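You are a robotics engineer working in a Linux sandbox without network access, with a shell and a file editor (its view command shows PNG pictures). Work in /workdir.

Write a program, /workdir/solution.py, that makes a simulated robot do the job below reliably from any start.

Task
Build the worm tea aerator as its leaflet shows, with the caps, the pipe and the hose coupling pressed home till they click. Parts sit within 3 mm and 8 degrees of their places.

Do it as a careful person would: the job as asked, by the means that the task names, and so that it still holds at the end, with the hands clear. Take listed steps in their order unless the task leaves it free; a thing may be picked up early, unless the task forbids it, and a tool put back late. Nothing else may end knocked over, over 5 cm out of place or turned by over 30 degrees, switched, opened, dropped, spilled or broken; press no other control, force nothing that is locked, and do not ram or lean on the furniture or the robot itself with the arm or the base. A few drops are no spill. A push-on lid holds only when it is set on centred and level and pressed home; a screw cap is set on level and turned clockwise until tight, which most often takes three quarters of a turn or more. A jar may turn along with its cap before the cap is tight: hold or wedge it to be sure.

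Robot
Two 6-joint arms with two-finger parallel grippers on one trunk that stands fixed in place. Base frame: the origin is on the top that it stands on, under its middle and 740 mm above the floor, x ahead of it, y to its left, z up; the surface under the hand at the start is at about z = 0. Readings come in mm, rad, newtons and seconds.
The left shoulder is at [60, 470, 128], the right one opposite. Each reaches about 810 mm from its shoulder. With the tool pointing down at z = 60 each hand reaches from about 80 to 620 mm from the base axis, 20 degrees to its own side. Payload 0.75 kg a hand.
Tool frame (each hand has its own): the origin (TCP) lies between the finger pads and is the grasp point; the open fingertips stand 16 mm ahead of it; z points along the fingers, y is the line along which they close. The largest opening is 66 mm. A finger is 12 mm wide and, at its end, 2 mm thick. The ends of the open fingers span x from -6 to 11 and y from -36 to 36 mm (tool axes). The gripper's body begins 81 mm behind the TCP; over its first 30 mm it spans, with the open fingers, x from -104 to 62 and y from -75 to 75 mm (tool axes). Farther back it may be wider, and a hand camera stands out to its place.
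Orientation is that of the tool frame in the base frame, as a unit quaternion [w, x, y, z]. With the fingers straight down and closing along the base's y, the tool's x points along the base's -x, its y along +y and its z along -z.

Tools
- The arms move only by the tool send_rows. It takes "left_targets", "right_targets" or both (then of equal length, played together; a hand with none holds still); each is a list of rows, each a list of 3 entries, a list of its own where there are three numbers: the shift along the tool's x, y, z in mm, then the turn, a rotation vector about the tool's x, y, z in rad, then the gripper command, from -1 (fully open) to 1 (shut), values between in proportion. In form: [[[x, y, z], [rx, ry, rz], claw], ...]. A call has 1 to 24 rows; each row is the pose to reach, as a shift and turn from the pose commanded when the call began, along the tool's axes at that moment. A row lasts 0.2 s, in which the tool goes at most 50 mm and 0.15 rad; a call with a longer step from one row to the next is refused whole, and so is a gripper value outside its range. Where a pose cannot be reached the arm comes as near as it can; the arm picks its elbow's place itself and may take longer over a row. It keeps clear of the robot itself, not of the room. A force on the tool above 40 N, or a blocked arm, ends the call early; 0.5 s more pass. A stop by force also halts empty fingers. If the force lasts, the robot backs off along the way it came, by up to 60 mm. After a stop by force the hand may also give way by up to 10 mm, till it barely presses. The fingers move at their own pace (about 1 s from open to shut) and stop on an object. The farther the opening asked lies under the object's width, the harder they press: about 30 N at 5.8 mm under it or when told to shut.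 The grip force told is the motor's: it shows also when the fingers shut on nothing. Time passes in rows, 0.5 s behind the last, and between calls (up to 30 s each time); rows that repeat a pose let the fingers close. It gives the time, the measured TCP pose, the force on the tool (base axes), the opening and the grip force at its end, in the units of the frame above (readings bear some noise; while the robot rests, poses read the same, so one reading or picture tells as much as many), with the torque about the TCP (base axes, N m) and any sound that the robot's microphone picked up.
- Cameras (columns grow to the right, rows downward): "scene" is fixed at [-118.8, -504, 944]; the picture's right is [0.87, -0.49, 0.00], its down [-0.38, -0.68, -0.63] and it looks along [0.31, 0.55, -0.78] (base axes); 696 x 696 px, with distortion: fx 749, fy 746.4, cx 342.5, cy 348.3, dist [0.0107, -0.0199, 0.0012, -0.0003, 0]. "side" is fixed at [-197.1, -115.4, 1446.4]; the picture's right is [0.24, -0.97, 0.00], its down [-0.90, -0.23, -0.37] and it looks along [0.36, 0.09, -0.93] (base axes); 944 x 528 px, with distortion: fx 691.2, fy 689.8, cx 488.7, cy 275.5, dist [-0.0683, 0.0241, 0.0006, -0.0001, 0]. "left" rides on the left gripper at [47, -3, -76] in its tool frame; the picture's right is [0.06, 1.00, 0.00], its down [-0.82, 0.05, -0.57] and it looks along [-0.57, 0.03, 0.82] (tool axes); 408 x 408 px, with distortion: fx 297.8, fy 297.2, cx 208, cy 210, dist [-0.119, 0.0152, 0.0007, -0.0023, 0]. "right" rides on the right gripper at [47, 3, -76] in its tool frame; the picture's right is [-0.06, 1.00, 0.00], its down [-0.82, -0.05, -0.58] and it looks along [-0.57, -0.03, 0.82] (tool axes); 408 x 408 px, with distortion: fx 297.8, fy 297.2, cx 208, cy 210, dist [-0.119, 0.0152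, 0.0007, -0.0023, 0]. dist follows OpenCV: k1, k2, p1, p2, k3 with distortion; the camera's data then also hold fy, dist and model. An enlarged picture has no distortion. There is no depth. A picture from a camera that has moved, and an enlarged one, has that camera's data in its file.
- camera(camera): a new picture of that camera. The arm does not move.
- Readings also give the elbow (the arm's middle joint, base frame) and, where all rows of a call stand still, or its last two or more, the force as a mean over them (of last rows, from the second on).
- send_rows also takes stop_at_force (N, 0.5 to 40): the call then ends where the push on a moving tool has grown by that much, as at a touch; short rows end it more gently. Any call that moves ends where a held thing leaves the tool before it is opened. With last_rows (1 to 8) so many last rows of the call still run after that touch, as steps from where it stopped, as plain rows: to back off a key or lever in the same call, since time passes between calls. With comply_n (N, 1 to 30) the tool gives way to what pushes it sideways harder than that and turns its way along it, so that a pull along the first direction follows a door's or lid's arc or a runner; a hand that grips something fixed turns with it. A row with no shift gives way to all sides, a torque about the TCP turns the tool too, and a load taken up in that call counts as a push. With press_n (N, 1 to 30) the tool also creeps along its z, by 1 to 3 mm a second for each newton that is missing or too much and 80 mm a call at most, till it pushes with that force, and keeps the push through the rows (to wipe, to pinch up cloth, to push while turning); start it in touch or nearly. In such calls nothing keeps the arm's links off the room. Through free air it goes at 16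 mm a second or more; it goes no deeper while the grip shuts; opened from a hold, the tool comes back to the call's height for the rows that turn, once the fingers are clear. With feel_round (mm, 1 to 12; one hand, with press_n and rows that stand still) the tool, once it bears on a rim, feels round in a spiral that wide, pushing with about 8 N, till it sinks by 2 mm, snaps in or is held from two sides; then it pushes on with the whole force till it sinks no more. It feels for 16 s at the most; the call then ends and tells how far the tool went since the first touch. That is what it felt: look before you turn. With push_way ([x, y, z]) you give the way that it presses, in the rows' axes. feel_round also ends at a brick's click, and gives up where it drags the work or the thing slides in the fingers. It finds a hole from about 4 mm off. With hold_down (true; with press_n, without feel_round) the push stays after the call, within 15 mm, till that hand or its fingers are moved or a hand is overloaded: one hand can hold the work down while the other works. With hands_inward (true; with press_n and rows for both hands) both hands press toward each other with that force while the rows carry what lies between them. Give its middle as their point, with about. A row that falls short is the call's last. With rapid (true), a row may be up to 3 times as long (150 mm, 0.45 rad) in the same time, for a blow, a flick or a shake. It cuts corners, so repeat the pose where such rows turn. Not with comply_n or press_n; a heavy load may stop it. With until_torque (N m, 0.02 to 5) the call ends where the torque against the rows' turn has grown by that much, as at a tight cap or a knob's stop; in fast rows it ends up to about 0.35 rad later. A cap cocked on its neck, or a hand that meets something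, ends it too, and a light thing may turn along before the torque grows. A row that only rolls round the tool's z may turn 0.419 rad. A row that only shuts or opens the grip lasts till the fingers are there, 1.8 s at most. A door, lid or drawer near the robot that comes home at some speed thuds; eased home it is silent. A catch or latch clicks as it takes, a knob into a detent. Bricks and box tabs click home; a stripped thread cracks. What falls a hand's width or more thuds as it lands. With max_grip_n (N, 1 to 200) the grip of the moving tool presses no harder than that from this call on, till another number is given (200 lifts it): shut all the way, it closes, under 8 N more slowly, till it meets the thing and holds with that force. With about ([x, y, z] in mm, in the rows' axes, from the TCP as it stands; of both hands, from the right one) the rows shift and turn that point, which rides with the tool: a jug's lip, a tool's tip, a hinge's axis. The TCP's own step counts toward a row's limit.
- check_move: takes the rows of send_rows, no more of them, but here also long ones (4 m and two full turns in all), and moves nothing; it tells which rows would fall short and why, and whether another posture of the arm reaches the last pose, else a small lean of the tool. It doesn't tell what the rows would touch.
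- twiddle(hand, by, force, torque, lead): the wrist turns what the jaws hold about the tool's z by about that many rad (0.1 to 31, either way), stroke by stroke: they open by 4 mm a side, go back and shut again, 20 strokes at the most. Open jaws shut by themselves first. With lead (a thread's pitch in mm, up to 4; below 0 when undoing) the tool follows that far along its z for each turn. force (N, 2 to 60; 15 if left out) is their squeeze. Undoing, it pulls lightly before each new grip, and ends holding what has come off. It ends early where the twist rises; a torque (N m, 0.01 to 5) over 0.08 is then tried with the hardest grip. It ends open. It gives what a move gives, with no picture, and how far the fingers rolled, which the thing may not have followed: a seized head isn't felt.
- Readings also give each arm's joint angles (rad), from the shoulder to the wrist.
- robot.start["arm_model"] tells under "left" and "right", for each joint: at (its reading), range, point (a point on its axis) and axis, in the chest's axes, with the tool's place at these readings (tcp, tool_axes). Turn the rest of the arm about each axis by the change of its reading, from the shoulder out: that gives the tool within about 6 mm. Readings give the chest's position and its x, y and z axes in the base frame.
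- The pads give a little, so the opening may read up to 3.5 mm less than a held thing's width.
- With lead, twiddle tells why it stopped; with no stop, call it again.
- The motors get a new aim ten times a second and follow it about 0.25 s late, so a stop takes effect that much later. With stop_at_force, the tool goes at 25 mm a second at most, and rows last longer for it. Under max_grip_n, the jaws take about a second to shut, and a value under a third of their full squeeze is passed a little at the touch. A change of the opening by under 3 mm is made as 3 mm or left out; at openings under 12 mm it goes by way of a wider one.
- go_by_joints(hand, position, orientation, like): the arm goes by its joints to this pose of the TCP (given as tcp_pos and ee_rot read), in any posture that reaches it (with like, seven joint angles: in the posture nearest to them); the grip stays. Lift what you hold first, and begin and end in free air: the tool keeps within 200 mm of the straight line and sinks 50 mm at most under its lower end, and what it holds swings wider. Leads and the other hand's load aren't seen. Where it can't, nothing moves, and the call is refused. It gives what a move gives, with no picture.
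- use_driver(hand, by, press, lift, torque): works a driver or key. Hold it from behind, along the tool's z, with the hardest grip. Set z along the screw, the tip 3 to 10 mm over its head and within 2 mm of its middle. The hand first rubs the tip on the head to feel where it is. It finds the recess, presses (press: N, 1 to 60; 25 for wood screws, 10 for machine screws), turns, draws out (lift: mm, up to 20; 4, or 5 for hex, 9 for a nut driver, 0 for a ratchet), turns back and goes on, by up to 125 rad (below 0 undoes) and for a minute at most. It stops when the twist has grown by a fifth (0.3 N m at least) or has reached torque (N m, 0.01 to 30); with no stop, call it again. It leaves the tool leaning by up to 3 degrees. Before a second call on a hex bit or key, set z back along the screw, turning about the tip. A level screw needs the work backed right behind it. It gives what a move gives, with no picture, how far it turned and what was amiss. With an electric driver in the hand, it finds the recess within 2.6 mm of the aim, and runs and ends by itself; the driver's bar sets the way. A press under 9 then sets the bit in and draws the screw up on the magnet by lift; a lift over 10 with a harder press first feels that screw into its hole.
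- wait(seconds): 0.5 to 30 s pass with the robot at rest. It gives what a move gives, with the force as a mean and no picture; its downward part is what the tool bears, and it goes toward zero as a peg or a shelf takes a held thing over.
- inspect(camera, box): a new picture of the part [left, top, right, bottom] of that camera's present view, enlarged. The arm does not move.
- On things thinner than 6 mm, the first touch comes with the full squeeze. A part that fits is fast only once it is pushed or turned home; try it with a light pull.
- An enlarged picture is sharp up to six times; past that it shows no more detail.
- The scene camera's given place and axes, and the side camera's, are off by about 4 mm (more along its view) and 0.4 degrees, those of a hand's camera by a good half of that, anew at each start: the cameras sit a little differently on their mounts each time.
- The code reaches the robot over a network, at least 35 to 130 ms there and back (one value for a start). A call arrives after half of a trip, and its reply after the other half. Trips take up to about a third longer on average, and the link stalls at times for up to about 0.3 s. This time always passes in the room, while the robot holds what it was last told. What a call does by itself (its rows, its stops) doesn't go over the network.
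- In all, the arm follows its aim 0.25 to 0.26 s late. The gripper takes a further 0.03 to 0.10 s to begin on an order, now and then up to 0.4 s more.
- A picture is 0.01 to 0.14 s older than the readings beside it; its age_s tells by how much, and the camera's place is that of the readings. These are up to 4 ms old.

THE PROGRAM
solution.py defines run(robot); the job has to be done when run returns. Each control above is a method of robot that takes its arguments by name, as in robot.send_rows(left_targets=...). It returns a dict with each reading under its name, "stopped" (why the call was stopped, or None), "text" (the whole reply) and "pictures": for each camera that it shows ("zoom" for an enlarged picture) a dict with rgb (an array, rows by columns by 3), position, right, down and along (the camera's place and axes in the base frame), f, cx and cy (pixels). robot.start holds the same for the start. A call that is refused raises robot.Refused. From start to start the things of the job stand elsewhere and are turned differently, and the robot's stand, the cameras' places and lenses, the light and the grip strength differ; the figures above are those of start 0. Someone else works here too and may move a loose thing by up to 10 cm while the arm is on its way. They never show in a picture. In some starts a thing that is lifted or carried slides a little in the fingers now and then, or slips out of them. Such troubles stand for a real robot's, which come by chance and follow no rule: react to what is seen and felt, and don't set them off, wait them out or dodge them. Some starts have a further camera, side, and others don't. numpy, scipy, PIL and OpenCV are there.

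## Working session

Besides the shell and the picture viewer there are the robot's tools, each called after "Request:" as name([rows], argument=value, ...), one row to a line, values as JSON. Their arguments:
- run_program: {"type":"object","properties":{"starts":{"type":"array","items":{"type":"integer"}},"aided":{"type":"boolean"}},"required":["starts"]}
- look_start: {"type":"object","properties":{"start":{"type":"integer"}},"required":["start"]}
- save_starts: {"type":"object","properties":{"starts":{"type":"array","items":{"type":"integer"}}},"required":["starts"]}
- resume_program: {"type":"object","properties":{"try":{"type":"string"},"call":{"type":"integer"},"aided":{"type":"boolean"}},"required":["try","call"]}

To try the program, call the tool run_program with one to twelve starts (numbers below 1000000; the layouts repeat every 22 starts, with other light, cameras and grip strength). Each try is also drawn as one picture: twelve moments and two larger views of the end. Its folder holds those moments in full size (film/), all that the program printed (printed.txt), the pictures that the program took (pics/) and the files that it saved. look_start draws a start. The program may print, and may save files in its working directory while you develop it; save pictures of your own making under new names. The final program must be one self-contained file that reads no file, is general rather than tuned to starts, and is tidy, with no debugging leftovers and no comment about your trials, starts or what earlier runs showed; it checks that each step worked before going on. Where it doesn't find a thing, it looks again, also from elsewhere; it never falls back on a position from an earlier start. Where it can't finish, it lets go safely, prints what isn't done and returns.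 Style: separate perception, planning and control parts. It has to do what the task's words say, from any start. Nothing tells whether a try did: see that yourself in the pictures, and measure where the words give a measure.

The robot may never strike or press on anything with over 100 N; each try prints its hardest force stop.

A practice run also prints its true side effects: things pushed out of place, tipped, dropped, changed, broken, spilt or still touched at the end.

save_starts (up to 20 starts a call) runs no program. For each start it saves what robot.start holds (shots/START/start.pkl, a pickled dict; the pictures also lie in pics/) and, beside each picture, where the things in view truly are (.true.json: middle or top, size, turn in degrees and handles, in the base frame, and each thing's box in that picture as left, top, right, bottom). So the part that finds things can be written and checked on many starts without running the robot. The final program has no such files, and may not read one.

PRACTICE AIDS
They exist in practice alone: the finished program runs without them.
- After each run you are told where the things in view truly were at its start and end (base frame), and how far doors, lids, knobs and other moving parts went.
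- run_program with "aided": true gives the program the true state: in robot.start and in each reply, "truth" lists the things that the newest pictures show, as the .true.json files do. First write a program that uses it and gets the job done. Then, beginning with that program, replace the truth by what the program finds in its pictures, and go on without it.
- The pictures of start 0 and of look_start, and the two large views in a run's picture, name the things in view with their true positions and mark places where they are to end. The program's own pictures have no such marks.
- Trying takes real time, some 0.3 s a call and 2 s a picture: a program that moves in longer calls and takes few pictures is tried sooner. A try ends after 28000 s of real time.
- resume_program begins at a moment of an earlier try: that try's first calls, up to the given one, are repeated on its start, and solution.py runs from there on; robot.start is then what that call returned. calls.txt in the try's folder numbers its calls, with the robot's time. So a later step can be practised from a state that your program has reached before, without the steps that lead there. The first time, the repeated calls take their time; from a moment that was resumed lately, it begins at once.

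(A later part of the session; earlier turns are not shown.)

```bash
cd /workdir; cat src/l_grasp.py src/d_parts.py
```

```text
from k_scene import *  # DEV

# ======================================================================================
# Planning: how to hold a part, take it and put it on
# ======================================================================================

PAD_MIDDLE = 2.0
FINGERTIPS = np.array([[6.5, 0, 15.7], [-2.0, 0, 15.7]])
LEANS = np.array([0, 10, 20, 30, 38, 45, 52, 59, -12, -24, -36]) * DEG
TURNING_LEANS = np.array([0, 20, 38, 45, 52, 70, 90, 110, 136, 141, -24, -38, -45, -70, -90, -110, -128, -134]) * DEG
RAISING_LEANS = np.array([38, 45, 52]) * DEG
HEADINGS = np.arange(-180, 180, 15) * DEG
STAND_OFF, LIFT, HOVER, RELEASE = 42.0, 38.0, 22.0, 9.0
# Ways to vary a grip: its extra cost, how deep and how high it takes the part, and the room that the open fingers leave.
GRIP_VARIANTS = ((0, 3, 0, 13), (0.1, 9, 0, 13), (0.5, 9, 1.5, 13), (0.9, 9, 0, 8), (1.3, 9, 3, 13), (1.5, 9, 1.5, 8))


def grip(kind, lean, depth, rise=0.0):
    """Tool pose in the part's frame: leaning against its axis, with the axis `depth` ahead of the TCP."""
    axes, pad = tool_axes(0, lean), np.array([PAD_MIDDLE, 0, depth])
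    tips = ((FINGERTIPS - pad) @ axes.T)[:, 2]
    height = np.clip(kind.grip_best, kind.grip_low + 1.5 - min(tips.min(), 0), kind.half - 1.5 - max(tips.max(), 0))
    return pose(axes, UP * (height + rise * np.sign(math.cos(lean))) - axes @ pad)


def lean_of(hold):
    return math.atan2(hold[0, 2], -hold[2, 2])


def lift_of(kind, frame):
    """The first move after the grip: the pipe is drawn out of its holder, all else goes straight up."""
    standing = kind is PIPE and abs(frame[2, 2]) > 0.9
    return frame[:3, 2] * np.sign(frame[2, 2]) * (LIFT + 20) if standing else UP * LIFT


def padded_hand(gap):
    """The hand's balls, with some room to spare around its body."""
    balls = hand_balls(gap)
    balls[:, 3] += np.clip(-balls[:, 2] / 25, 0, 3)
    return balls


def strain(arm, q):
    """How awkward a posture is: twisted, near a joint's end, near full stretch or near a singular place."""
    wrist = arm.kinematics.chain(q)[1][3] - arm.kinematics.shoulder
    return (0.35 * q[3] ** 2 + 0.08 * q[5] ** 2 + 2 * ramp(arm.kinematics.spare(q), 0.25, 0.06) + 1.5 * ramp(q[4], 0.6, 0.25)
            + 1.5 * ramp(norm(wrist), 570, 598) + 2 * ramp(norm(wrist[:2]), 130, 50))


def cheapest(options, rest, limit=math.inf):
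    """The best of (cost, option), under a limit, once `rest` has added its share; it returns (extra cost, plan) or None."""
    best = None
    for cost, option in sorted(options, key=lambda item: item[0]):
        if cost >= limit - 0.02:
            break
        found = rest(option)
        if found and cost + found[0] < limit:
            best = found[1]
            limit = best.cost = cost + found[0]
    return best


def remembered(function):
    """A function of a pose that works out each answer only once."""
    answers = {}

    def recall(frame):
        key = (frame * [50, 50, 50, 2]).round().astype(int).tobytes()
        if key not in answers:
            answers[key] = function(frame)
        return answers[key]
    return recall


class Plan:
    """A tool pose to reach, with what goes with it."""

    def __init__(self, arm, tool, **details):
        self.arm, self.tool, self.cost = arm, tool, 0.0
        self.__dict__.update(details)


class Planner:
    """Chooses grasps and ways of putting down that the arm can reach without touching anything else."""

    def __init__(self, scene, arms):
        self.scene, self.arms = scene, arms
        self.parked_arms = {}
        for arm in arms:
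            links = LINK_SHARES @ arm.kinematics.chain(arm.kinematics.posture(parked(arm)))[1][1:4]
            self.parked_arms[arm] = [Block(pose(None, middle), (radius, radius)) for middle, radius in zip(links, LINK_RADII)]
            self.parked_arms[arm].append(Block(parked(arm) @ pose(None, (-20, 0, -92)), (88, 78, 108)))

    def things(self, arm, without=None):
        """Obstacles for an arm: those of the scene, and the other arm, which is parked while this one works."""
        return self.scene.things(without) + self.parked_arms[self.arms[arm is self.arms[0]]]

    def way(self, arm, tool, held=None):
        """Postures that lead to a tool pose, with a part in the hand or none."""
        goal = None if tool is None else arm.kinematics.posture(tool, margin=0.03, spare=3.0, bent=0.15)
        for margin in () if goal is None else (14.0, 7.0, 3.0):
            found = route(arm, goal, self.load(arm, held), self.scene.floors() + self.things(arm), margin)
            if found:
                return found
        raise NoWay('no clear way')

    def viewpoint(self, arm, point, distance=185.0, spare=25.0, held=None, avoid=()):
        """A clear tool pose with a slanting view of the point, from another side than the poses to `avoid`."""
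        blocks, options = self.things(arm), []
        balls = self.load(arm, held)
        for extra, swerve, lean in itertools.product((0, 45, 100), np.arange(-180, 180, 30) * DEG, (-10, 5, 20, 35)):
            tool = viewing_pose(arm, point, distance + extra, bearing(arm, point) + swerve, lean * DEG, 0.4 if held else 0.18)
            q = arm.kinematics.posture(tool)
            if q is not None:
                again = sum(3 * ramp(norm(difference(tool, other)[3:]), 1.0, 0.3) for other in avoid)
                options.append((strain(arm, q) + extra / 70 + ((lean - 8) / 25) ** 2 + again, (tool, q)))

        def rest_of(option):
            tool, q = option
            if room_along(arm, [q], balls, blocks + self.scene.floors())[0] < 16:
                return None
            eye = carry(tool, arm.mount[:3, 3])
            sight = point + unit(eye - point) * np.arange(spare + 12, norm(eye - point), 8)[:, None]
            return 2 * ramp(clearance(sight[None], np.zeros(len(sight)), blocks)[0], 12, 0), Plan(arm, tool)
        plan = cheapest(options, rest_of)
        return plan and plan.tool

    @staticmethod
    def load(arm, held):
        """The balls that ride on the tool."""
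        if not held:
            return hand_balls(arm.gap)
        return np.r_[hand_balls(arm.gap), np.c_[carry(held.frame, held.kind.balls[:, :3]), held.kind.balls[:, 3]]]

    @staticmethod
    def postures(arm, tools):
        """Postures for tool poses, as far as each is in reach and near the one before."""
        found = []
        for tool in tools:
            q = arm.kinematics.posture(tool)
            if q is None or found and np.abs(q - found[-1]).max() > 0.8:
                break
            found.append(q)
        return found

    def taking(self, arm, part, use, leans, near=None, without=None, limit=math.inf):
        """The best grasp of a part. `use(grip)` plans what is done with it next; `near` is a posture to stay close to."""
        kind, rest, use = part.kind, self.scene.resting(part), remembered(use)
        floors, own = self.scene.floors(), Part(kind, rest).blocks()
        things = [block for block in self.things(arm, without or part) if block not in ROBOT_BODY]
        toward = -UP if abs(rest[2, 2]) < 0.999 else level(bearing(arm, part.middle))
        frames = [framed(rest[:3, 3], side * rest[:3, 2], toward) @ pose(turn_z(heading))
                  for side in ((1, -1) if kind.either_way else (1,)) for heading in HEADINGS]
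        options = []
        for lean in leans:
            hold = grip(kind, lean, 9)
            for frame in frames:
                tool = frame @ hold
                q = arm.kinematics.posture(tool) if tool[2, 2] < -0.5 and abs(tool[2, 1]) < 0.5 else None
                if q is not None and use(hold):
                    cost = strain(arm, q) + 4 * tool[2, 1] ** 2 + (0 if near is None else min(sweep(arm, q, near) / 200, 0.7))
                    cost += sum(1.5 * ramp(norm(difference(tool, other)[3:]), 0.7, 0.2) for other in part.tried_grasps)
                    options.append((cost + use(hold).cost, (frame, lean)))

        def rest_of(option):
            frame, lean = option
            for extra, depth, rise, spare in GRIP_VARIANTS:
                hold = grip(kind, lean, depth, rise)
                if depth < 6 and (kind.grip_high - kind.grip_low < 30 or not use(hold)):
                    continue
                tool, opening = frame @ hold, min(kind.width + spare, WIDE_OPEN)
                back = unit(0.25 * UP - tool[:3, 2])
                way = self.postures(arm, [shifted(tool, back * d) for d in np.linspace(0, STAND_OFF, 5)])
                lifted = self.postures(arm, [tool, shifted(tool, lift_of(kind, frame))])
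                if len(way) < 5 or len(lifted) < 2:
                    return None
                hand = padded_hand(opening)
                if room_along(arm, way[:1], hand, floors)[0] < 0.7:
                    continue
                room = room_along(arm, way + lifted[1:], hand, things).min()
                if room < -12:
                    return None
                if room < 1.5 or room_along(arm, way, hand, own).min() < 0.5:
                    continue
                from_body = room_along(arm, way + lifted[1:], hand, ROBOT_BODY).min()
                if from_body < -9 or from_body < 12 and not arm.clears_body([lifted[1], way[-1], way[0]], opening):
                    return None
                plan = Plan(arm, tool, part=part, grip=hold, rest=rest, opening=opening, back=back, lean=lean)
                return extra + 1.5 * ramp(room, 8, 1.5) + 3 * ramp(from_body, 12, -9), plan
            return None
        return cheapest(options, rest_of, limit)

    def putting(self, arm, kind, hold, target, travel=0.0, presses=False, without=None, near=None, rating=None):
        """The best way to bring a part, held with the tool at `hold` in its frame, down onto a target pose.

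        The part may be turned about the vertical, at the cost of `rating(pose)`. It slides `travel` mm from the first
        touch; where the hand cannot follow so far, it is let go `drop` mm early."""
        floors, things = self.scene.floors(), self.things(arm, without)
        above = max(travel + HOVER, (kind.depth(-target[:3, 2]) - (target[:3, :3] @ hold[:3, 3])[2]) + 28)
        heights = np.linspace(above, 0, int(above / 7) + 2)
        most = 0.0 if presses else max(travel - 22, 0.0)
        hand = padded_hand(min(kind.width + RELEASE, WIDE_OPEN))
        options = []
        for heading in HEADINGS + bearing(arm, target[:3, 3]):
            frame = pose(turn_z(heading) @ target[:3, :3], target[:3, 3])
            tool = frame @ hold
            q = arm.kinematics.posture(shifted(tool, UP * above)) if tool[2, 2] < -0.48 else None
            if q is not None:
                give = np.abs(arm.yielding(q, carry(inverse(hold), kind.mouth), -UP * (30 if presses else 10)))
                cost = strain(arm, q) + 12 * (give[3] + give[5]) + (0 if near is None else min(sweep(arm, q, near) / 100, 1.5))
                options.append((cost, tool))

        def rest_of(tool):
            way = self.postures(arm, [shifted(tool, UP * h) for h in heights])
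            room = room_along(arm, way, hand, things)
            free = (room > 1.0) & (room_along(arm, way, hand, floors) > 0.7)
            count = int(np.argmin(np.r_[free, False]))
            if not count or heights[count - 1] > most:
                return None
            while count > 1 and room[count - 1] < 3 and heights[count - 2] <= most and heights[count - 1] > 0:
                count -= 1
            drop = heights[count - 1]
            extra = drop / 25 + ramp(room[:count].min(), 4, 1) + (rating(tool @ inverse(hold)) if rating else 0)
            return extra < math.inf and (extra, Plan(arm, tool, drop=drop, above=above))
        return cheapest(options, rest_of)

    def seating(self, arm, seat, hold, without=None, near=None):
        """The best way onto a seat; grips that hide the part's mouth or tip it out of the picture cost more."""
        awkward = 0.7 * ((lean_of(hold) - seat.kind.lean) / seat.kind.lean_spread) ** 2
        plan = awkward < 4 and self.putting(arm, seat.kind, hold, pose(None, carry(self.scene.base, seat.frame[:3, 3])),
                                            seat.travel, seat.clicks, without, near)
        if plan:
            plan.cost += awkward
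        return plan

    def free_spots(self, arm, kind, near, without=None):
        """Bare places of the bench with room around and above them and within easy reach, the handiest first."""
        points = Grid(20.0, (80, 480), (-540, 541)).points(0).reshape(-1, 3)
        blocks = self.things(arm, without) + self.scene.floors()[1:]
        room = clearance(points[:, None] + UP * 6, np.zeros(1), blocks, enough=kind.radius + 70) - kind.radius
        headroom = clearance(points[:, None] + UP * 110, np.zeros(1), self.things(arm, without), enough=150.0)
        reach = norm((points - arm.kinematics.shoulder)[:, :2], axis=1)
        cost = (3 * ramp(room, 65, 12) ** 2 + 2 * ramp(headroom, 150, 60) + ((reach - 370) / 150) ** 2
                + norm((points - near)[:, :2], axis=1) / 400)
        cost[(room < 12) | ~self.scene.on_bench(points)] = math.inf
        found = []
        while cost.min() < math.inf and len(found) < 3:
            found.append(points[np.argmin(cost)])
            cost[norm(points - found[-1], axis=1) < 70] = math.inf
        return found

    def shelving(self, arm, kind, near, without=None):
        """A function that plans how to set a held part down near a point: upright, or else lying and easy to take."""
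        spots = self.free_spots(arm, kind, near, without)
        seat = min((seat for seats in STEPS for seat in seats if seat.kind is kind), key=lambda seat: seat in self.scene.built)
        seating = remembered(lambda hold: self.seating(arm, seat, hold, without))

        @remembered
        def handiness(frame):
            plan = self.taking(arm, Part(kind, frame), seating, RAISING_LEANS, without=without)
            return 0.5 + plan.cost if plan else math.inf

        def plan_for(hold, posture=None):
            lean, plans = lean_of(hold), []
            for spot in spots:
                if abs(lean) < 62 * DEG:
                    plans.append(self.putting(arm, kind, hold, pose(None, spot + UP * kind.half), without=without, near=posture))
                if 28 * DEG < abs(lean) < 152 * DEG and kind is not PIPE and not any(plans):
                    lying = framed(spot + UP * kind.radius, EX, -UP * np.sign(lean))
                    plans.append(self.putting(arm, kind, hold, lying, without=without, near=posture, rating=handiness))
            return min(filter(None, plans), key=lambda plan: plan.cost + 0.15 * plans.index(plan), default=None)
        return plan_for

    def best_taking(self, parts, use, leans, chosen):
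        """The best grasp of any of the parts, by the arm `chosen` or by either.

        Parts on the deck go first, and those that have given trouble last."""
        best, limit = None, math.inf
        pairs = [(norm((part.middle - arm.kinematics.shoulder)[:2]), arm, part) for part in parts for arm in self.arms]
        for reach, arm, part in sorted(pairs, key=lambda pair: abs(pair[0] - 350)):
            if chosen in (None, arm) and reach < 760:
                handicap = part.failures - 5 * (self.scene.ground(part.middle) == DECK)
                plan = self.taking(arm, part, use(arm, part), leans, chosen and chosen.q, limit=limit - handicap)
                if plan:
                    best, limit = plan, plan.cost + handicap
        return best

    def direct(self, parts, seat, chosen=None):
        """The best grasp from which one of the parts can go straight onto the seat."""
        return self.best_taking(parts, lambda arm, part: lambda hold: self.seating(arm, seat, hold, part), LEANS, chosen)

    def staging(self, parts, chosen=None):
        """The best grasp with which one of the parts can be set down elsewhere, more handily."""
        return self.best_taking(parts, lambda arm, part: self.shelving(arm, part.kind, part.middle, part), TURNING_LEANS, chosen)

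    def thumbing(self, seat, height, busy):
        """The best way to set the fingertips on a part that stands `height` above its seat; the `busy` arm is preferred.

        A part that does not click is then pushed down by `depth`, as far as the hand can follow it."""
        point, hand = carry(self.scene.base, seat.pressed_at + UP * height), hand_balls(seat.gap)
        travel = 0.0 if seat.clicks else height
        depths = np.r_[-HOVER - seat.top + seat.pressed_at[2], np.linspace(0, travel, int(travel / 7) + 2)]
        options = []
        for arm, lean, heading in itertools.product(self.arms, (0, 12, 24, 36), HEADINGS):
            axes, tip = tool_axes(heading, lean * DEG), FINGERTIPS[0] if lean else FINGERTIPS.mean(0)
            tool = pose(axes, point - axes @ tip)
            q = arm.kinematics.posture(shifted(tool, -UP * depths[0]))
            if q is not None:
                options.append((strain(arm, q) + lean / 30 + 0.5 * (arm is not busy), Plan(arm, tool, tip=tip)))

        def rest_of(plan):
            way = self.postures(plan.arm, [shifted(plan.tool, -UP * depth) for depth in depths])
            free = room_along(plan.arm, way, hand, self.things(plan.arm, seat)) > 0.5
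            count = int(np.argmin(np.r_[free, False]))
            plan.depth = depths[count - 1]
            return count > 1 and plan.depth >= min(travel, 10) and ((travel - plan.depth) / 40, plan)
        return cheapest(options, rest_of)
from c_fit import *  # DEV

# ======================================================================================
# The kit: each part's frame has its origin in the middle and z up as it is built in
# ======================================================================================


def ring(inner, outer, height):
    return [(inner, 0), (outer, 0), (outer, height), (inner, height)]


class Kind:
    """A kind of part. `band` is the stretch of its side that the fingers may hold: radius, lowest, best and highest z.

    `lean` is the tool's lean against its axis at which the camera sees it go on best, and the spread of that."""

    def __init__(self, name, paint, profile, band, either_way=False, squeeze=4.5, lean=(25, 30)):
        profile = np.array(profile, float)
        self.name, self.paint, self.either_way = name, paint, either_way
        self.squeeze, (self.lean, self.lean_spread) = squeeze, np.array(lean) * DEG
        self.radius, self.half = profile[:, 0].max(), profile[:, 1].max() / 2
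        self.profile = profile - [0, self.half]
        self.shape = self.held_shape = Shape((0, 0, paint, self.profile))
        self.width = 2.0 * band[0]
        self.grip_low, self.grip_best, self.grip_high = np.array(band[1:]) - self.half
        self.size = math.hypot(self.radius, self.half)
        self.mouth = -UP * self.half
        self.balls = np.array([(*((self.radius - 2) * level(k * math.pi / 4) + UP * z), 2.5) for k in range(8)
                               for z in np.linspace(2 - self.half, self.half - 2, int(self.half / 9) + 2)])

    def corners(self, frame, spare=0.0):
        """Points around both ends of the part."""
        return carry(frame, [(self.radius + spare) * level(k * math.pi / 3) + UP * end * (self.half + spare)
                             for k in range(6) for end in (-1, 1)])

    def depth(self, axis):
        """How far the part reaches below its middle when its z points along the axis."""
        return np.max(self.profile[:, 0] * math.hypot(axis[0], axis[1]) - self.profile[:, 1] * axis[2])


GASKET = Kind('gasket', 'black', ring(5.6, 16, 12), (16, 0, 6, 12), either_way=True, squeeze=3.8)
GASKET.held_shape = Squashed(GASKET.shape, (1.02, 0.96, 1))
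STONE = Kind('stone', 'blue', ring(5.55, 14.5, 45), (14.5, 0, 27, 45), either_way=True)
CAP = Kind('cap', 'orange', [(0, 10), (5.35, 10), (5.35, 0), (12, 0), (12, 14), (9, 17), (0, 17)],
           (12, 0, 7.5, 14), squeeze=10)
PIPE = Kind('pipe', 'white', [(0, 0), (6.5, 0), (8, 2.5), (8, 162.5), (6.5, 165), (0, 165)],
            (8, 40, 122, 160), either_way=True, squeeze=10, lean=(5, 15))
COLLAR = Kind('collar', 'red', ring(8.7, 15, 22), (15, 0, 12, 22), either_way=True)
BASKET = Kind('basket', 'steel', [(8.6, 0), (27.9, 0), (27.9, 3.5), (27.1, 6), (27.1, 68), (28, 70.5), (28, 80),
                                  (24.3, 80), (24.3, 4), (11.55, 4), (11.55, 76), (8.6, 76)], (27.1, 8, 32, 66))
LID = Kind('lid', 'green', [(8.7, 0), (28.5, 0), (28.5, 5), (15, 5), (15, 20), (8.7, 20)], (15, 5, 13, 20))
COUPLING = Kind('coupling', 'brass', [(0, 14), (8.35, 14), (8.35, 0), (13, 0), (13, 20), (4.8, 23), (5.4, 30), (5.4, 38),
                                      (4.6, 43), (0, 43)], (13, 0, 10, 20), squeeze=10)

DECK_RADIUS, DECK, POST_TOP, SOCKET_TOP, PIPE_TOP = 98.0, 26.5, 93.5, 44.5, 191.5
POSTS = [70.7 * level(k * math.pi / 2) for k in range(4)]


class Seat:
    """A part's place on the base: the height of its underside there, and where it first meets its post or socket.

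    To press on the part from above, the fingertips stand `gap` apart; `bearing` is their height over its underside."""

    def __init__(self, kind, place, bottom, entry, gap, bearing=None, clicks=False):
        self.kind, self.travel, self.gap, self.clicks = kind, entry - bottom, gap, clicks
        self.frame = pose(None, place + UP * (bottom + kind.half))
        self.top = bottom + 2 * kind.half
        self.pressed_at = place + UP * (bottom + bearing if bearing else self.top)

    def solid(self):
        return (*self.frame[:2, 3], self.kind.paint, self.kind.profile + [0, self.frame[2, 3]])


STEPS = [[Seat(GASKET, post, DECK, POST_TOP, gap=15) for post in POSTS],
         [Seat(STONE, post, DECK + 12, POST_TOP, gap=15) for post in POSTS],
         [Seat(CAP, post, DECK + 57, POST_TOP, gap=5, clicks=True) for post in POSTS],
         [Seat(PIPE, 0 * UP, DECK, SOCKET_TOP, gap=0, clicks=True)],
         [Seat(COLLAR, 0 * UP, SOCKET_TOP, PIPE_TOP, gap=21)],
         [Seat(BASKET, 0 * UP, SOCKET_TOP + 22, PIPE_TOP, gap=49)],
         [Seat(LID, 0 * UP, SOCKET_TOP + 102, PIPE_TOP, gap=21)],
         [Seat(COUPLING, 0 * UP, PIPE_TOP - 14, PIPE_TOP, gap=17, bearing=21, clicks=True)]]


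def base_shape(built):
    """The socket, what shows of the posts, and the parts on their seats."""
    solids = [(0, 0, 'grey', np.array(ring(8.35, 16, SOCKET_TOP - DECK)) + [0, DECK])]
    for x, y, _ in POSTS:
        foot = max([DECK] + [seat.top for seat in built if np.allclose(seat.frame[:2, 3], (x, y))])
        if foot < POST_TOP:
            solids.append((x, y, 'brass', [(0, foot), (5, foot), (5, POST_TOP - 2.75), (3.5, POST_TOP), (0, POST_TOP)]))
    return Shape(*solids, *[seat.solid() for seat in built])
```

```bash
cd /workdir; cat src/c_fit.py src/b_shapes.py; cat src/devtrace.py
```

```text
from b_shapes import *  # DEV

NEUTRAL = {'grey', 'white', 'steel'}
MESH_PITCH = 3.6
OUTLINE_BLUR = 0.15                 # pixels by which the lighter background eats into an outline


def without_mesh(view, shape, frame):
    """The view as it suits a fit: the holes of a wire mesh are filled in."""
    return view.smoothed(MESH_PITCH * view.scale(frame[:3, 3])) if shape.paints == ['steel'] else view


class Edges:
    """A shape's edges in a view, each matched to the best colour step across it within `span` pixels."""

    def __init__(self, view, shape, frame, span, others=(), spacing=4.0):
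        eye = carry(inverse(frame), view.eye)
        points, tangents, normals, outline, solid = shape.edges(eye, spacing / view.scale(frame[:3, 3]))
        world = carry(frame, points)
        px = view.pixels(world)
        keep = view.shows(world, 3)
        if len(shape.paints) > 1:
            keep &= np.array(shape.paints)[solid] != 'steel'
        if keep.any():
            keep &= sample(view.covered, px[None])[0] < 0.5
        for other, place in others:
            back = inverse(place)
            keep &= ~other.blocks(carry(back, world), carry(back, view.eye), slack=-0.6)
        self.view, self.count = view, int(keep.sum())
        self.points, self.outline, self.solid, px = points[keep], outline[keep], solid[keep], px[keep]
        if not self.count:
            return
        world = world[keep]
        along = unit(view.pixels(world + 0.1 * tangents[keep] @ frame[:3, :3].T) - px)
        across = np.c_[along[:, 1], -along[:, 0]]
        outward = view.pixels(world + 0.1 * normals[keep] @ frame[:3, :3].T) - px
        self.across = across * np.where((across * outward).sum(1) < 0, -1, 1)[:, None]
        step = max(0.5, span / 12)
        gap = math.ceil(2.5 / step)
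        offsets = np.arange(-math.ceil(span / step) - gap, math.ceil(span / step) + gap + 1) * step
        line = px[:, None] + self.across[:, None] * offsets[:, None]
        tone = sum(sample(view.tone, line + along[:, None] * k) for k in (-1.5, 0, 1.5)) / 3
        half = math.ceil(1 / step)
        change = norm(np.roll(tone, -half, 1) - np.roll(tone, half, 1), axis=2)[:, gap:-gap]
        contrast = change / (tone.mean(2)[:, gap:-gap] + 40)
        merit = contrast / (contrast + 0.08)
        self.bare = np.zeros(self.count, bool)
        for name in set(shape.paints):
            rows = np.array([paint == name for paint in shape.paints])[self.solid]
            if rows.any():
                paint = sample(view.paint(name), line[rows])
                inside, outside = paint[:, :-2 * gap], paint[:, 2 * gap:]
                if name == 'black':
                    light = tone[rows].max(2) + 5
                    outside = outside * ramp(light[:, 2 * gap:] / light[:, :-2 * gap], 1.45, 1.1)
                fits = np.where(self.outline[rows, None], (0.1 + 0.9 * inside) * (1 - 0.85 * outside),
                                0.1 + 0.5 * np.maximum(inside, outside))
                merit[rows] *= 0.15 + 0.6 * inside if name in NEUTRAL else fits
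        merit *= sample(view.covered, line)[:, gap:-gap] < 0.5
        offsets = offsets[gap:-gap]
        peak = (change[:, 1:-1] >= change[:, :-2]) & (change[:, 1:-1] > change[:, 2:])
        best = np.argmax(peak * merit[:, 1:-1] * np.exp(-(offsets[1:-1] / span) ** 2), 1) + 1
        row = np.arange(self.count)
        a, b, c = change[row, best - 1], change[row, best], change[row, best + 1]
        self.offset = offsets[best] + step * np.clip(0.5 * (a - c) / np.minimum(a - 2 * b + c, -1e-6), -1, 1)
        self.offset += OUTLINE_BLUR * self.outline
        self.merit = merit[row, best] * peak[row, best - 1]
        self.found = px + self.across * self.offset[:, None]

    def equations(self, frame, tolerance):
        """Weighted normal equations for a nudge of the frame."""
        view = self.view
        world = carry(frame, self.points)
        miss = ((self.found - view.pixels(world)) * self.across).sum(1)
        local = view.local(world)
        pull = self.across * view.focal / local[:, 2:]
        pull = np.c_[pull, -(pull * local[:, :2]).sum(1) / local[:, 2]] @ view.frame[:3, :3].T
        slopes = np.c_[pull, np.cross(world - frame[:3, 3], pull)]
        weight = self.merit ** 2 / (1 + (miss / tolerance) ** 2) ** 2
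        return slopes.T @ (slopes * weight[:, None]), slopes.T @ (miss * weight)

    def support(self, tolerance=1.2):
        return np.minimum(self.merit / 0.35, 1) * np.exp(-(self.offset / tolerance) ** 2)


class Fit:
    """A shape's pose, fitted to its edges in one or more views."""

    def __init__(self, views, shape, frame, spans=(10, 6, 4, 2.5, 2), belief=None, others=()):
        """`belief` is what is known beforehand: a pose and the 6 x 6 weight of a nudge from it."""
        centre, firmness = belief or (frame, np.diag([1 / 30 ** 2] * 3 + [1 / 0.5 ** 2] * 3))
        views = [without_mesh(view, shape, frame) for view in views]
        self.weight = np.zeros((6, 6))
        for span in spans:
            matches = [Edges(view, shape, frame, span, others) for view in views]
            for tolerance in (span, span / 1.6, span / 2.5):
                parts = [m.equations(frame, tolerance) for m in matches if m.count]
                trust = 4 / span ** 2
                self.weight = trust * sum((p[0] for p in parts), np.zeros((6, 6)))
                pull = trust * sum((p[1] for p in parts), np.zeros(6)) + firmness @ difference(centre, frame)
                frame = nudged(frame, np.linalg.solve(self.weight + firmness, pull))
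        self.frame, self.seen_from = frame, views[0].frame
        self.matches = [m for m in (Edges(view, shape, frame, 2.5, others) for view in views) if m.count]
        self.count = sum(m.count for m in self.matches)
        self.support = sum(m.support().sum() for m in self.matches)
        self.score = self.support / (self.count + 3)
        outline = np.concatenate([m.support()[m.outline] for m in self.matches] + [np.zeros(3)])
        self.outline_score = outline.mean()
        ways = sum((np.c_[m.support(), np.ones(m.count)].T @ m.across ** 2 for m in self.matches), np.zeros((2, 2)))
        self.even_score = np.mean(ways[0] / (ways[1] + 1.5))           # upright and level edges count alike


def alignments(view, shape, frame, reach, others=(), count=4):
    """Shifts of the frame by up to `reach` mm that lay the shape's edges best on those of the picture."""
    place = frame[:3, 3]
    view = without_mesh(view, shape, frame).reduced(2.0 / view.scale(place))
    slopes = [cv2.Sobel(view.tone, cv2.CV_32F, *order, scale=0.25) / (view.tone.mean(2, keepdims=True) + 40)
              for order in ((1, 0), (0, 1))]
    steps = np.arange(-int(reach * view.scale(place)) - 1, int(reach * view.scale(place)) + 2)
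    shifts, found = np.stack(np.meshgrid(steps, steps), -1).reshape(-1, 1, 2), []
    for depth in np.linspace(-reach, reach, 5):
        moved = shifted(frame, unit(place - view.eye) * depth)
        edges = Edges(view, shape, moved, 2, others, spacing=3.0)
        if edges.count < 10:
            continue
        px = view.pixels(carry(moved, edges.points)) + shifts
        contrast = norm(sum(sample(slope, px) * edges.across[:, k, None] for k, slope in enumerate(slopes)), axis=-1)
        total = (contrast / (contrast + 0.1)).mean(1).reshape(len(steps), -1).astype(np.float32)
        for index in np.flatnonzero(total == cv2.dilate(total, np.ones((3, 3), np.uint8))):
            found.append((total.flat[index], shifted(moved, view.frame[:3, :2] @ shifts[index, 0] / view.scale(place))))
    return [moved for _, moved in sorted(found, key=lambda item: -item[0])[:count]]


def silhouette(view, shape, frame, solids=None):
    """Mask of the pixels that the shape's solids cover, holes included."""
    mask = np.zeros((view.height, view.width), np.uint8)
    angle = np.linspace(0, 2 * math.pi, 24, endpoint=False)
    circle = np.c_[np.cos(angle), np.sin(angle), np.zeros(24)]
    for index, (x, y, profile) in enumerate(shape.solids):
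        if solids is None or index in solids:
            rings = carry(frame, np.array([x, y, 0]) + circle * profile[:, None, :1] + UP * profile[:, None, 1:])
            if view.local(rings)[..., 2].min() > 5:
                px = (view.pixels(rings) * 8).round().astype(np.int32)
                for i in range(len(px)):
                    cv2.fillConvexPoly(mask, cv2.convexHull(np.r_[px[i - 1], px[i]]), 1, cv2.LINE_8, 3)
    return mask


def slide(view, shape, frame, reach):
    """Shift the shape across the picture, by up to `reach` pixels, to where its colours match best."""
    total = np.zeros((2 * reach + 1, 2 * reach + 1), np.float32)
    whole = silhouette(view, shape, frame, [i for i, paint in enumerate(shape.paints) if paint not in NEUTRAL])
    for name in set(shape.paints) - NEUTRAL:
        mask = silhouette(view, shape, frame, [i for i, paint in enumerate(shape.paints) if paint == name])
        rim = cv2.dilate(mask, np.ones((9, 9), np.uint8)) > whole
        if mask.any():
            template = (mask - 0.6 * rim * mask.sum() / max(rim.sum(), 1)).astype(np.float32)
            paint = view.paint(name) * (1 - view.covered)
            total += cv2.matchTemplate(np.pad(paint, reach), template, cv2.TM_CCORR)
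    offsets = np.arange(-reach, reach + 1) / reach
    total *= np.exp(-0.3 * (offsets[:, None] ** 2 + offsets ** 2))
    if total.max() <= 0:
        return frame
    row, column = np.unravel_index(np.argmax(total), total.shape)
    middle = view.pixels(frame[:3, 3]) if view.shows(frame[:3, 3]) else np.array([view.width, view.height]) / 2
    before, after = view.rays([middle, middle + [column - reach, row - reach]])
    rotation = swing(before, after)
    return pose(rotation, view.eye - rotation @ view.eye) @ frame
from a_geometry import *  # DEV


def ramp(value, zero, one):
    return np.minimum(np.maximum((value - zero) / (one - zero), 0), 1)


# Materials by log(red / green), log(blue / green) and brightness.
PAINTS = {
    'blue': lambda a, b, v: ramp(b - a, 0.2, 0.42) * ramp(a, 0, -0.15),
    'green': lambda a, b, v: ramp(a, -0.1, -0.25) * ramp(b, -0.05, -0.17),
    'orange': lambda a, b, v: ramp(a + 0.08 * b, 0.27, 0.37) * ramp(b + 0.55 * a, 0.05, -0.05),
    'red': lambda a, b, v: ramp(a, 0.3, 0.5) * ramp(b + 0.6 * a, -0.08, 0.08),
    'brass': lambda a, b, v: ramp(b + 1.2 * a, -0.15, -0.35) * ramp(a, 0.02, 0.1) * ramp(a + 0.1 * b, 0.6, 0.45),
    'black': lambda a, b, v: ramp(v, 105, 75) * ramp(np.hypot(a - 0.08, b + 0.05), 0.45, 0.25),
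    'grey': lambda a, b, v: ramp(np.hypot(a, b), 0.3, 0.15) * ramp(v, 30, 50),
    'white': lambda a, b, v: ramp(np.hypot(a, b), 0.6, 0.4),
    'steel': lambda a, b, v: ramp(np.hypot(a - 0.12, (b + 0.2) * 0.6), 0.42, 0.3),
    'wood': lambda a, b, v: ramp(np.hypot(a - 0.23, (b + 0.38) * 0.6), 0.2, 0.12) * ramp(v, 45, 70),
}


def usual_grey(rgb):
    """The colour that most greyish pixels have: the bench top's, as this camera renders it."""
    pixels = rgb[::4, ::4].reshape(-1, 3).astype(float)
    grey = pixels[(np.ptp(np.log(pixels + 4), axis=1) < 0.3) & (pixels.max(1) > 70)]
    return np.median(grey, axis=0) if len(grey) > 50 else np.array([138.0, 132.0, 121.0])


class View:
    """One picture, balanced on the bench's grey, with its lens; `frame` is the camera's pose (right, down, along)."""

    def __init__(self, picture, bench_colour=None):
        self.rgb = np.asarray(picture['rgb'])
        self.height, self.width = self.rgb.shape[:2]
        self.focal = np.array([picture['f'], picture.get('fy') or picture['f']], float)
        self.centre = np.array([picture['cx'], picture['cy']], float)
        dist = picture.get('dist')
        self.dist = np.zeros(5) if dist is None else np.array(dist, float)
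        u, _, vt = np.linalg.svd(np.c_[picture['right'], picture['down'], picture['along']])
        self.told = pose(u @ vt, picture['position'])
        self.frame = self.told
        self.bench_colour = usual_grey(self.rgb) if bench_colour is None else bench_colour
        self.covered = np.zeros((self.height, self.width), np.float32)
        self.develop()

    def develop(self):
        self.tone = cv2.GaussianBlur((self.rgb * (135 / self.bench_colour)).astype(np.float32), (0, 0), 0.8)
        self.paints, self.smoothings = {}, {}

    @property
    def eye(self):
        return self.frame[:3, 3]

    def reduced(self, factor):
        """The same view with fewer pixels."""
        if factor > 0.8:
            return self
        small = copy.copy(self)
        small.width, small.height = int(self.width * factor), int(self.height * factor)
        small.rgb, small.covered = (cv2.resize(image, (small.width, small.height), interpolation=cv2.INTER_AREA)
                                    for image in (self.rgb, self.covered))
        factor = np.array([small.width / self.width, small.height / self.height])
        small.focal, small.centre = self.focal * factor, (self.centre + 0.5) * factor - 0.5
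        small.develop()
        return small

    def smoothed(self, grain):
        """The same view without patterns finer than `grain` pixels."""
        size = int(grain / 2) * 2 + 1
        if size not in self.smoothings:
            smooth = self.smoothings[size] = copy.copy(self)
            smooth.rgb = cv2.medianBlur(np.ascontiguousarray(self.rgb), size) if size > 1 else self.rgb
            smooth.develop()
        self.smoothings[size].frame, self.smoothings[size].covered = self.frame, self.covered
        return self.smoothings[size]

    def local(self, points):
        return (np.asarray(points, float) - self.eye) @ self.frame[:3, :3]

    def pixels(self, points):
        local = self.local(points)
        flat = np.clip(local[..., :2] / np.maximum(local[..., 2:], 1.0), -1.2, 1.2)
        x, y = flat[..., 0], flat[..., 1]
        k1, k2, p1, p2, k3 = self.dist
        r2 = x * x + y * y
        gain = 1 + r2 * (k1 + r2 * (k2 + r2 * k3))
        bent = np.stack([x * gain + 2 * p1 * x * y + p2 * (r2 + 2 * x * x),
                         y * gain + p1 * (r2 + 2 * y * y) + 2 * p2 * x * y], -1)
        return bent * self.focal + self.centre

    def rays(self, pixels):
        flat = (np.asarray(pixels, float).reshape(-1, 1, 2) - self.centre) / self.focal
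        flat = cv2.undistortPoints(flat, np.eye(3), self.dist).reshape(-1, 2)
        return unit(np.c_[flat, np.ones(len(flat))]) @ self.frame[:3, :3].T

    def at_height(self, pixels, z):
        rays = self.rays(pixels)
        return self.eye + rays * ((z - self.eye[2]) / np.minimum(rays[:, 2:], -1e-3))

    def shows(self, points, border=2.0):
        px = self.pixels(points)
        return ((self.local(points)[..., 2] > 10) & (px[..., 0] > border) & (px[..., 1] > border)
                & (px[..., 0] < self.width - 1 - border) & (px[..., 1] < self.height - 1 - border))

    def paint(self, name):
        """How much each pixel looks like a material, from 0 to 1."""
        if name in ('mesh', 'rubber') and name not in self.paints:
            self.paints[name] = getattr(self, name)()
        if name not in self.paints:
            logs = np.log(self.tone + 4)
            warm, cool = logs[..., 0] - logs[..., 1], logs[..., 2] - logs[..., 1]
            self.paints[name] = PAINTS[name](warm, cool, self.tone.max(2)).astype(np.float32)
        return self.paints[name]

    def rubber(self):
        """How much each pixel looks like a small black thing, and not like a shadow."""
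        light = self.tone.max(2)
        size = int(45 * self.focal[0] / max(self.eye[2], 60.0)) | 1
        around = np.where(self.covered > 0.3, np.float32(100), light)
        around = cv2.morphologyEx(around, cv2.MORPH_CLOSE, np.ones((size, size), np.uint8))
        return self.paint('black') * ramp(light / (around + 1), 0.85, 0.68).astype(np.float32)

    def mesh(self):
        """How much each pixel looks like fine, colourless wire mesh."""
        grey = np.log(self.rgb.astype(np.float32).mean(2) + 15)
        detail = np.abs(cv2.GaussianBlur(grey, (0, 0), 0.6) - cv2.GaussianBlur(grey, (0, 0), 1.6))
        detail = cv2.medianBlur(np.clip(detail * 4000, 0, 255).astype(np.uint8), 11)
        usual = np.percentile(detail[::4, ::4], 20)
        return ramp(detail - usual, 20, 50).astype(np.float32) * ramp(cv2.blur(self.paint('steel'), (9, 9)), 0.4, 0.8)

    def scale(self, point):
        """Pixels to the millimetre at a point."""
        return self.focal[0] / max(self.local(point)[2], 10.0)


def sample(image, pixels):
    pixels = np.asarray(pixels, np.float32)
    return cv2.remap(image, pixels[..., 0], pixels[..., 1], cv2.INTER_LINEAR, borderMode=cv2.BORDER_REPLICATE)


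class Shape:
    """Turned solids with parallel axes: (x, y, paint, profile), the (radius, z) profile going out, up and in."""

    def __init__(self, *solids):
        self.solids = [(x, y, np.array(profile, float)) for x, y, _, profile in solids]
        self.paints = [solid[2] for solid in solids]
        rings, walls, tubes = [], [], []
        for index, (x, y, profile) in enumerate(self.solids):
            ahead = np.roll(profile, -1, 0) - profile
            normals = unit(np.c_[ahead[:, 1], -ahead[:, 0]])
            for i, (r, z) in enumerate(profile):
                before, after = normals[i - 1], normals[i]
                if r > 0:
                    rings.append([x, y, r, z, *before, *after, before[0] * after[1] - before[1] * after[0], index])
                if after[0] > 0.3 and ahead[i, 1] > 1.2:
                    walls.append([x, y, r, z, *(profile[i] + ahead[i]), *after, index])
            heights = np.unique(profile[:, 1])
            for low, high in zip(heights, heights[1:]):
                spans = [(a, b) for a, b in zip(profile, np.roll(profile, -1, 0))
                         if min(a[1], b[1]) <= low and max(a[1], b[1]) >= high]
                radii = sorted(sorted(np.interp([low, high], *np.array(sorted([a, b], key=lambda p: p[1])).T[::-1]))
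                               for a, b in spans)
                tubes += [[x, y, inner[1], outer[0], low, high] for inner, outer in zip(radii[::2], radii[1::2])]
        self.rings, self.walls, self.tubes = np.array(rings), np.array(walls), np.array(tubes)

    def blocks(self, points, eye, slack=0.15):
        """Which points does the shape hide from the eye? Both are given in the shape's frame."""
        x, y, inner, outer, low, high = self.tubes.T
        way = unit(eye - points)
        length = norm(eye - points, axis=1)[:, None]
        climb = np.where(np.abs(way[:, 2:]) < 1e-9, 1e-9, way[:, 2:])
        t0, t1 = (low - points[:, 2:]) / climb, (high - points[:, 2:]) / climb
        start, end = np.maximum(np.minimum(t0, t1), 0), np.minimum(np.maximum(t0, t1), length)
        dx, dy = points[:, :1] - x, points[:, 1:2] - y
        a = np.maximum(way[:, :1] ** 2 + way[:, 1:2] ** 2, 1e-12)
        middle = -(dx * way[:, :1] + dy * way[:, 1:2]) / a
        miss = dx * dx + dy * dy - middle * middle * a

        def within(radius):
            half = np.sqrt(np.maximum(radius ** 2 - miss, 0) / a)
            return np.maximum(np.minimum(end, middle + half) - np.maximum(start, middle - half), 0)
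        return (within(outer - slack) - within(np.where(inner > 0, inner + slack, 0))).sum(1) > 0.4

    def edges(self, eye, spacing):
        """Visible edge points, their tangents and outward normals, whether they border the background, and their solid."""
        counts = np.clip((2 * math.pi * self.rings[:, 2] / spacing).astype(int), 10, 120)
        ring = np.repeat(self.rings, counts, 0)
        angle = np.concatenate([np.arange(n) * 2 * math.pi / n for n in counts])
        radial = np.c_[np.cos(angle), np.sin(angle), np.zeros(len(angle))]
        points = ring[:, [0, 1, 3]] + radial * ring[:, 2:3]
        first, second = radial * ring[:, 4:5] + UP * ring[:, 5:6], radial * ring[:, 6:7] + UP * ring[:, 7:8]
        sight = unit(eye - points)
        facing = np.c_[(first * sight).sum(1), (second * sight).sum(1)]
        outline = (facing.min(1) < 0) & (ring[:, 8] > 0)
        keep = outline & (facing.max(1) > 0) | (facing.min(1) > 0.05) & (np.abs(ring[:, 8]) > 0.55)
        found = [np.c_[points, np.cross(UP, radial), unit(first + second), outline, ring[:, 9]][keep]]
        for x, y, r0, z0, r1, z1, nr, nz, index in self.walls:
            cosine = (r0 - nz * (eye[2] - z0) / nr) / max(math.hypot(eye[0] - x, eye[1] - y), 1e-6)
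            if abs(cosine) < 0.98:
                count = min(max(int((z1 - z0) / spacing), 1), 60)
                share = (np.arange(count)[:, None] + 0.5) / count
                for side in (-1, 1):
                    out = level(math.atan2(eye[1] - y, eye[0] - x) + side * math.acos(cosine))
                    along = out * (r1 - r0) + UP * (z1 - z0)
                    rest = np.r_[unit(along), out * nr + UP * nz, 1, index]
                    found.append(np.c_[np.array([x, y, z0]) + out * r0 + share * along, np.tile(rest, (count, 1))])
        found = np.concatenate(found)
        found = found[~self.blocks(found[:, :3] + found[:, 6:9] * 0.1, eye)]
        beside = found[:, :3] + found[:, 6:9] * 0.4
        outline = (found[:, 9] > 0) & ~self.blocks(beside, 2 * beside - eye)
        return found[:, :3], found[:, 3:6], found[:, 6:9], outline, found[:, 10].astype(int)


class Squashed:
    """A soft shape, stretched along its axes by the factors given; fits like a Shape."""

    def __init__(self, shape, stretch):
        self.shape, self.stretch, self.paints = shape, np.array(stretch), shape.paints

    def edges(self, eye, spacing):
        points, *rest = self.shape.edges(eye / self.stretch, spacing)
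        return (points * self.stretch, *rest)
import pickle,time,numpy as np
np.set_printoptions(precision=2,suppress=True,linewidth=170)
LOG=dict(views=[],moves=[],calls=[],notes=[]); NOW=[0.0]; T0=time.time()
import json,os
DEV=json.load(open('/workdir/tmp/dev.json')) if os.path.exists('/workdir/tmp/dev.json') else {}
KNOWN=('stops so far','left_','right_','time_s','chest','left joints','right joints')
def note(*a):
    s=' '.join(('%.2f'%x if isinstance(x,(float,np.floating)) else str(x)) for x in a)
    open('trace.txt','a').write('%6.1f c%d v%d %s\n'%(NOW[0],len(LOG['calls'])+len(LOG['views']),len(LOG['views'])-1,s))
def trace(arm,name,reply):
    NOW[0]=reply.get('time_s',0)
    LOG['calls'].append(dict(side=arm.side,t=NOW[0],read_q=arm.read_q,force=arm.force,gap=arm.gap,squeeze=arm.squeeze,torque=np.array(reply[arm.side+'_ft_torque']),truth=reply.get('truth')))
    extra=[l for l in reply['text'].split('\n') if not l.startswith(KNOWN)]
    if extra: note('   [%s %s] %s'%(arm.side,name,' | '.join(extra)))
def trace_move(arm,start,last,going,free):
    LOG['moves'].append(dict(side=arm.side,t=NOW[0],start=start,goal=last,q=arm.q,going=going,free=free,trim=arm.lag_trim.copy(),lags=arm.lags(last)))
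def trace_view(view,reply):
    pic={k:v for k,v in list(reply['pictures'].values())[0].items() if k!='rgb'}
    view.index=len(LOG['views'])
    LOG['views'].append(dict(side=view.arm.side,pic=pic,bench=view.bench_colour,read_q=view.read_q,gap=view.gap,frame=view.frame,tool=view.tool,truth=reply.get('truth'),marks=[],t=NOW[0]))
def mark(view,name,frame,*rest):
    if hasattr(view,'index') and LOG['views']: LOG['views'][view.index]['marks'].append((name,frame,*[[(x,y,p,pr) for (x,y,pr),p in zip(r.solids,r.paints)] if hasattr(r,'solids') else r for r in rest]))
def dump(**k):
    pickle.dump(dict(LOG,**k),open('log.pkl','wb'))
import cProfile,pstats
PROF=cProfile.Profile(time.process_time) if DEV.get('profile') else None
import traceback
MINE=dict(DEV,**DEV.get(os.getcwd().split('start')[-1],{}))
def note_trouble(e):
    note('TROUBLE',type(e).__name__,e)
    if not any(c.__name__=='Trouble' for c in type(e).__mro__): note('CRASH',traceback.format_exc())
def dev_start(job):
    """faults: [what, kind, nth, value]; drop = open the fingers part way through the carry, base = false belief, weak = no push"""
    if PROF: PROF.enable()
    H,F,G=job.hands,[list(f) for f in MINE.get('faults',[])],job.hands.take.__func__.__globals__
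    def due(what):
        for f in F:
            if f[0]==what and H.held and H.held.kind.name==f[1] and sum(s.kind is H.held.kind for s in job.scene.built)==f[2]:
                F.remove(f); note('FAULT',f); return f
    travel,press=H.travel,H.press
    def travel2(tool):
        f=due('base')
        if f: job.scene.base=G['nudged'](job.scene.base,np.array(f[3],float)); tool=G['shifted'](tool,np.array(f[3][:3],float))
        f=due('drop')
        if f:
            arm=H.arm; way=[arm.q]+H.planner.way(arm,tool,H.held); L=np.r_[0,np.cumsum([G['sweep'](arm,a,b) for a,b in zip(way,way[1:])])]
            q=np.array([np.interp(f[3]*L[-1],L,c) for c in np.array(way).T])
            arm.follow([w for w,l in zip(way[1:],L[1:]) if l<f[3]*L[-1]]+[q]); claw=arm.claw; note('FAULT drop at',arm.tool[:3,3])
            arm.set_gap(H.held.kind.width+12); arm.send([arm.commanded]*3); arm.claw=claw; arm.send([arm.commanded]); arm.commanded=arm.read_tool if 0 else arm.commanded
            raise G['Slip']('injected')
        travel(tool)
    H.travel=travel2
    H.press=lambda tool,point: False if due('weak') else press(tool,point)
def dev_end(job):
    if PROF: PROF.disable(); PROF.dump_stats('prof.out')
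    note('END cpu %.0f real %.0f'%(time.process_time(),time.time()-T0))
    dump(arms={a.side: (a.errors, a.mount_error, a.told_mount) for a in job.arms})
def dev_prepare(robot):
    for side in ('left','right'):
        if side not in robot.start['pictures']:
            r=robot.camera(camera=side); robot.start['pictures'][side]=r['pictures'][side]
    if 'left_joint angles' not in robot.start: robot.start.update({k:v for k,v in robot.wait(seconds=0.5).items() if k!='pictures'})
```

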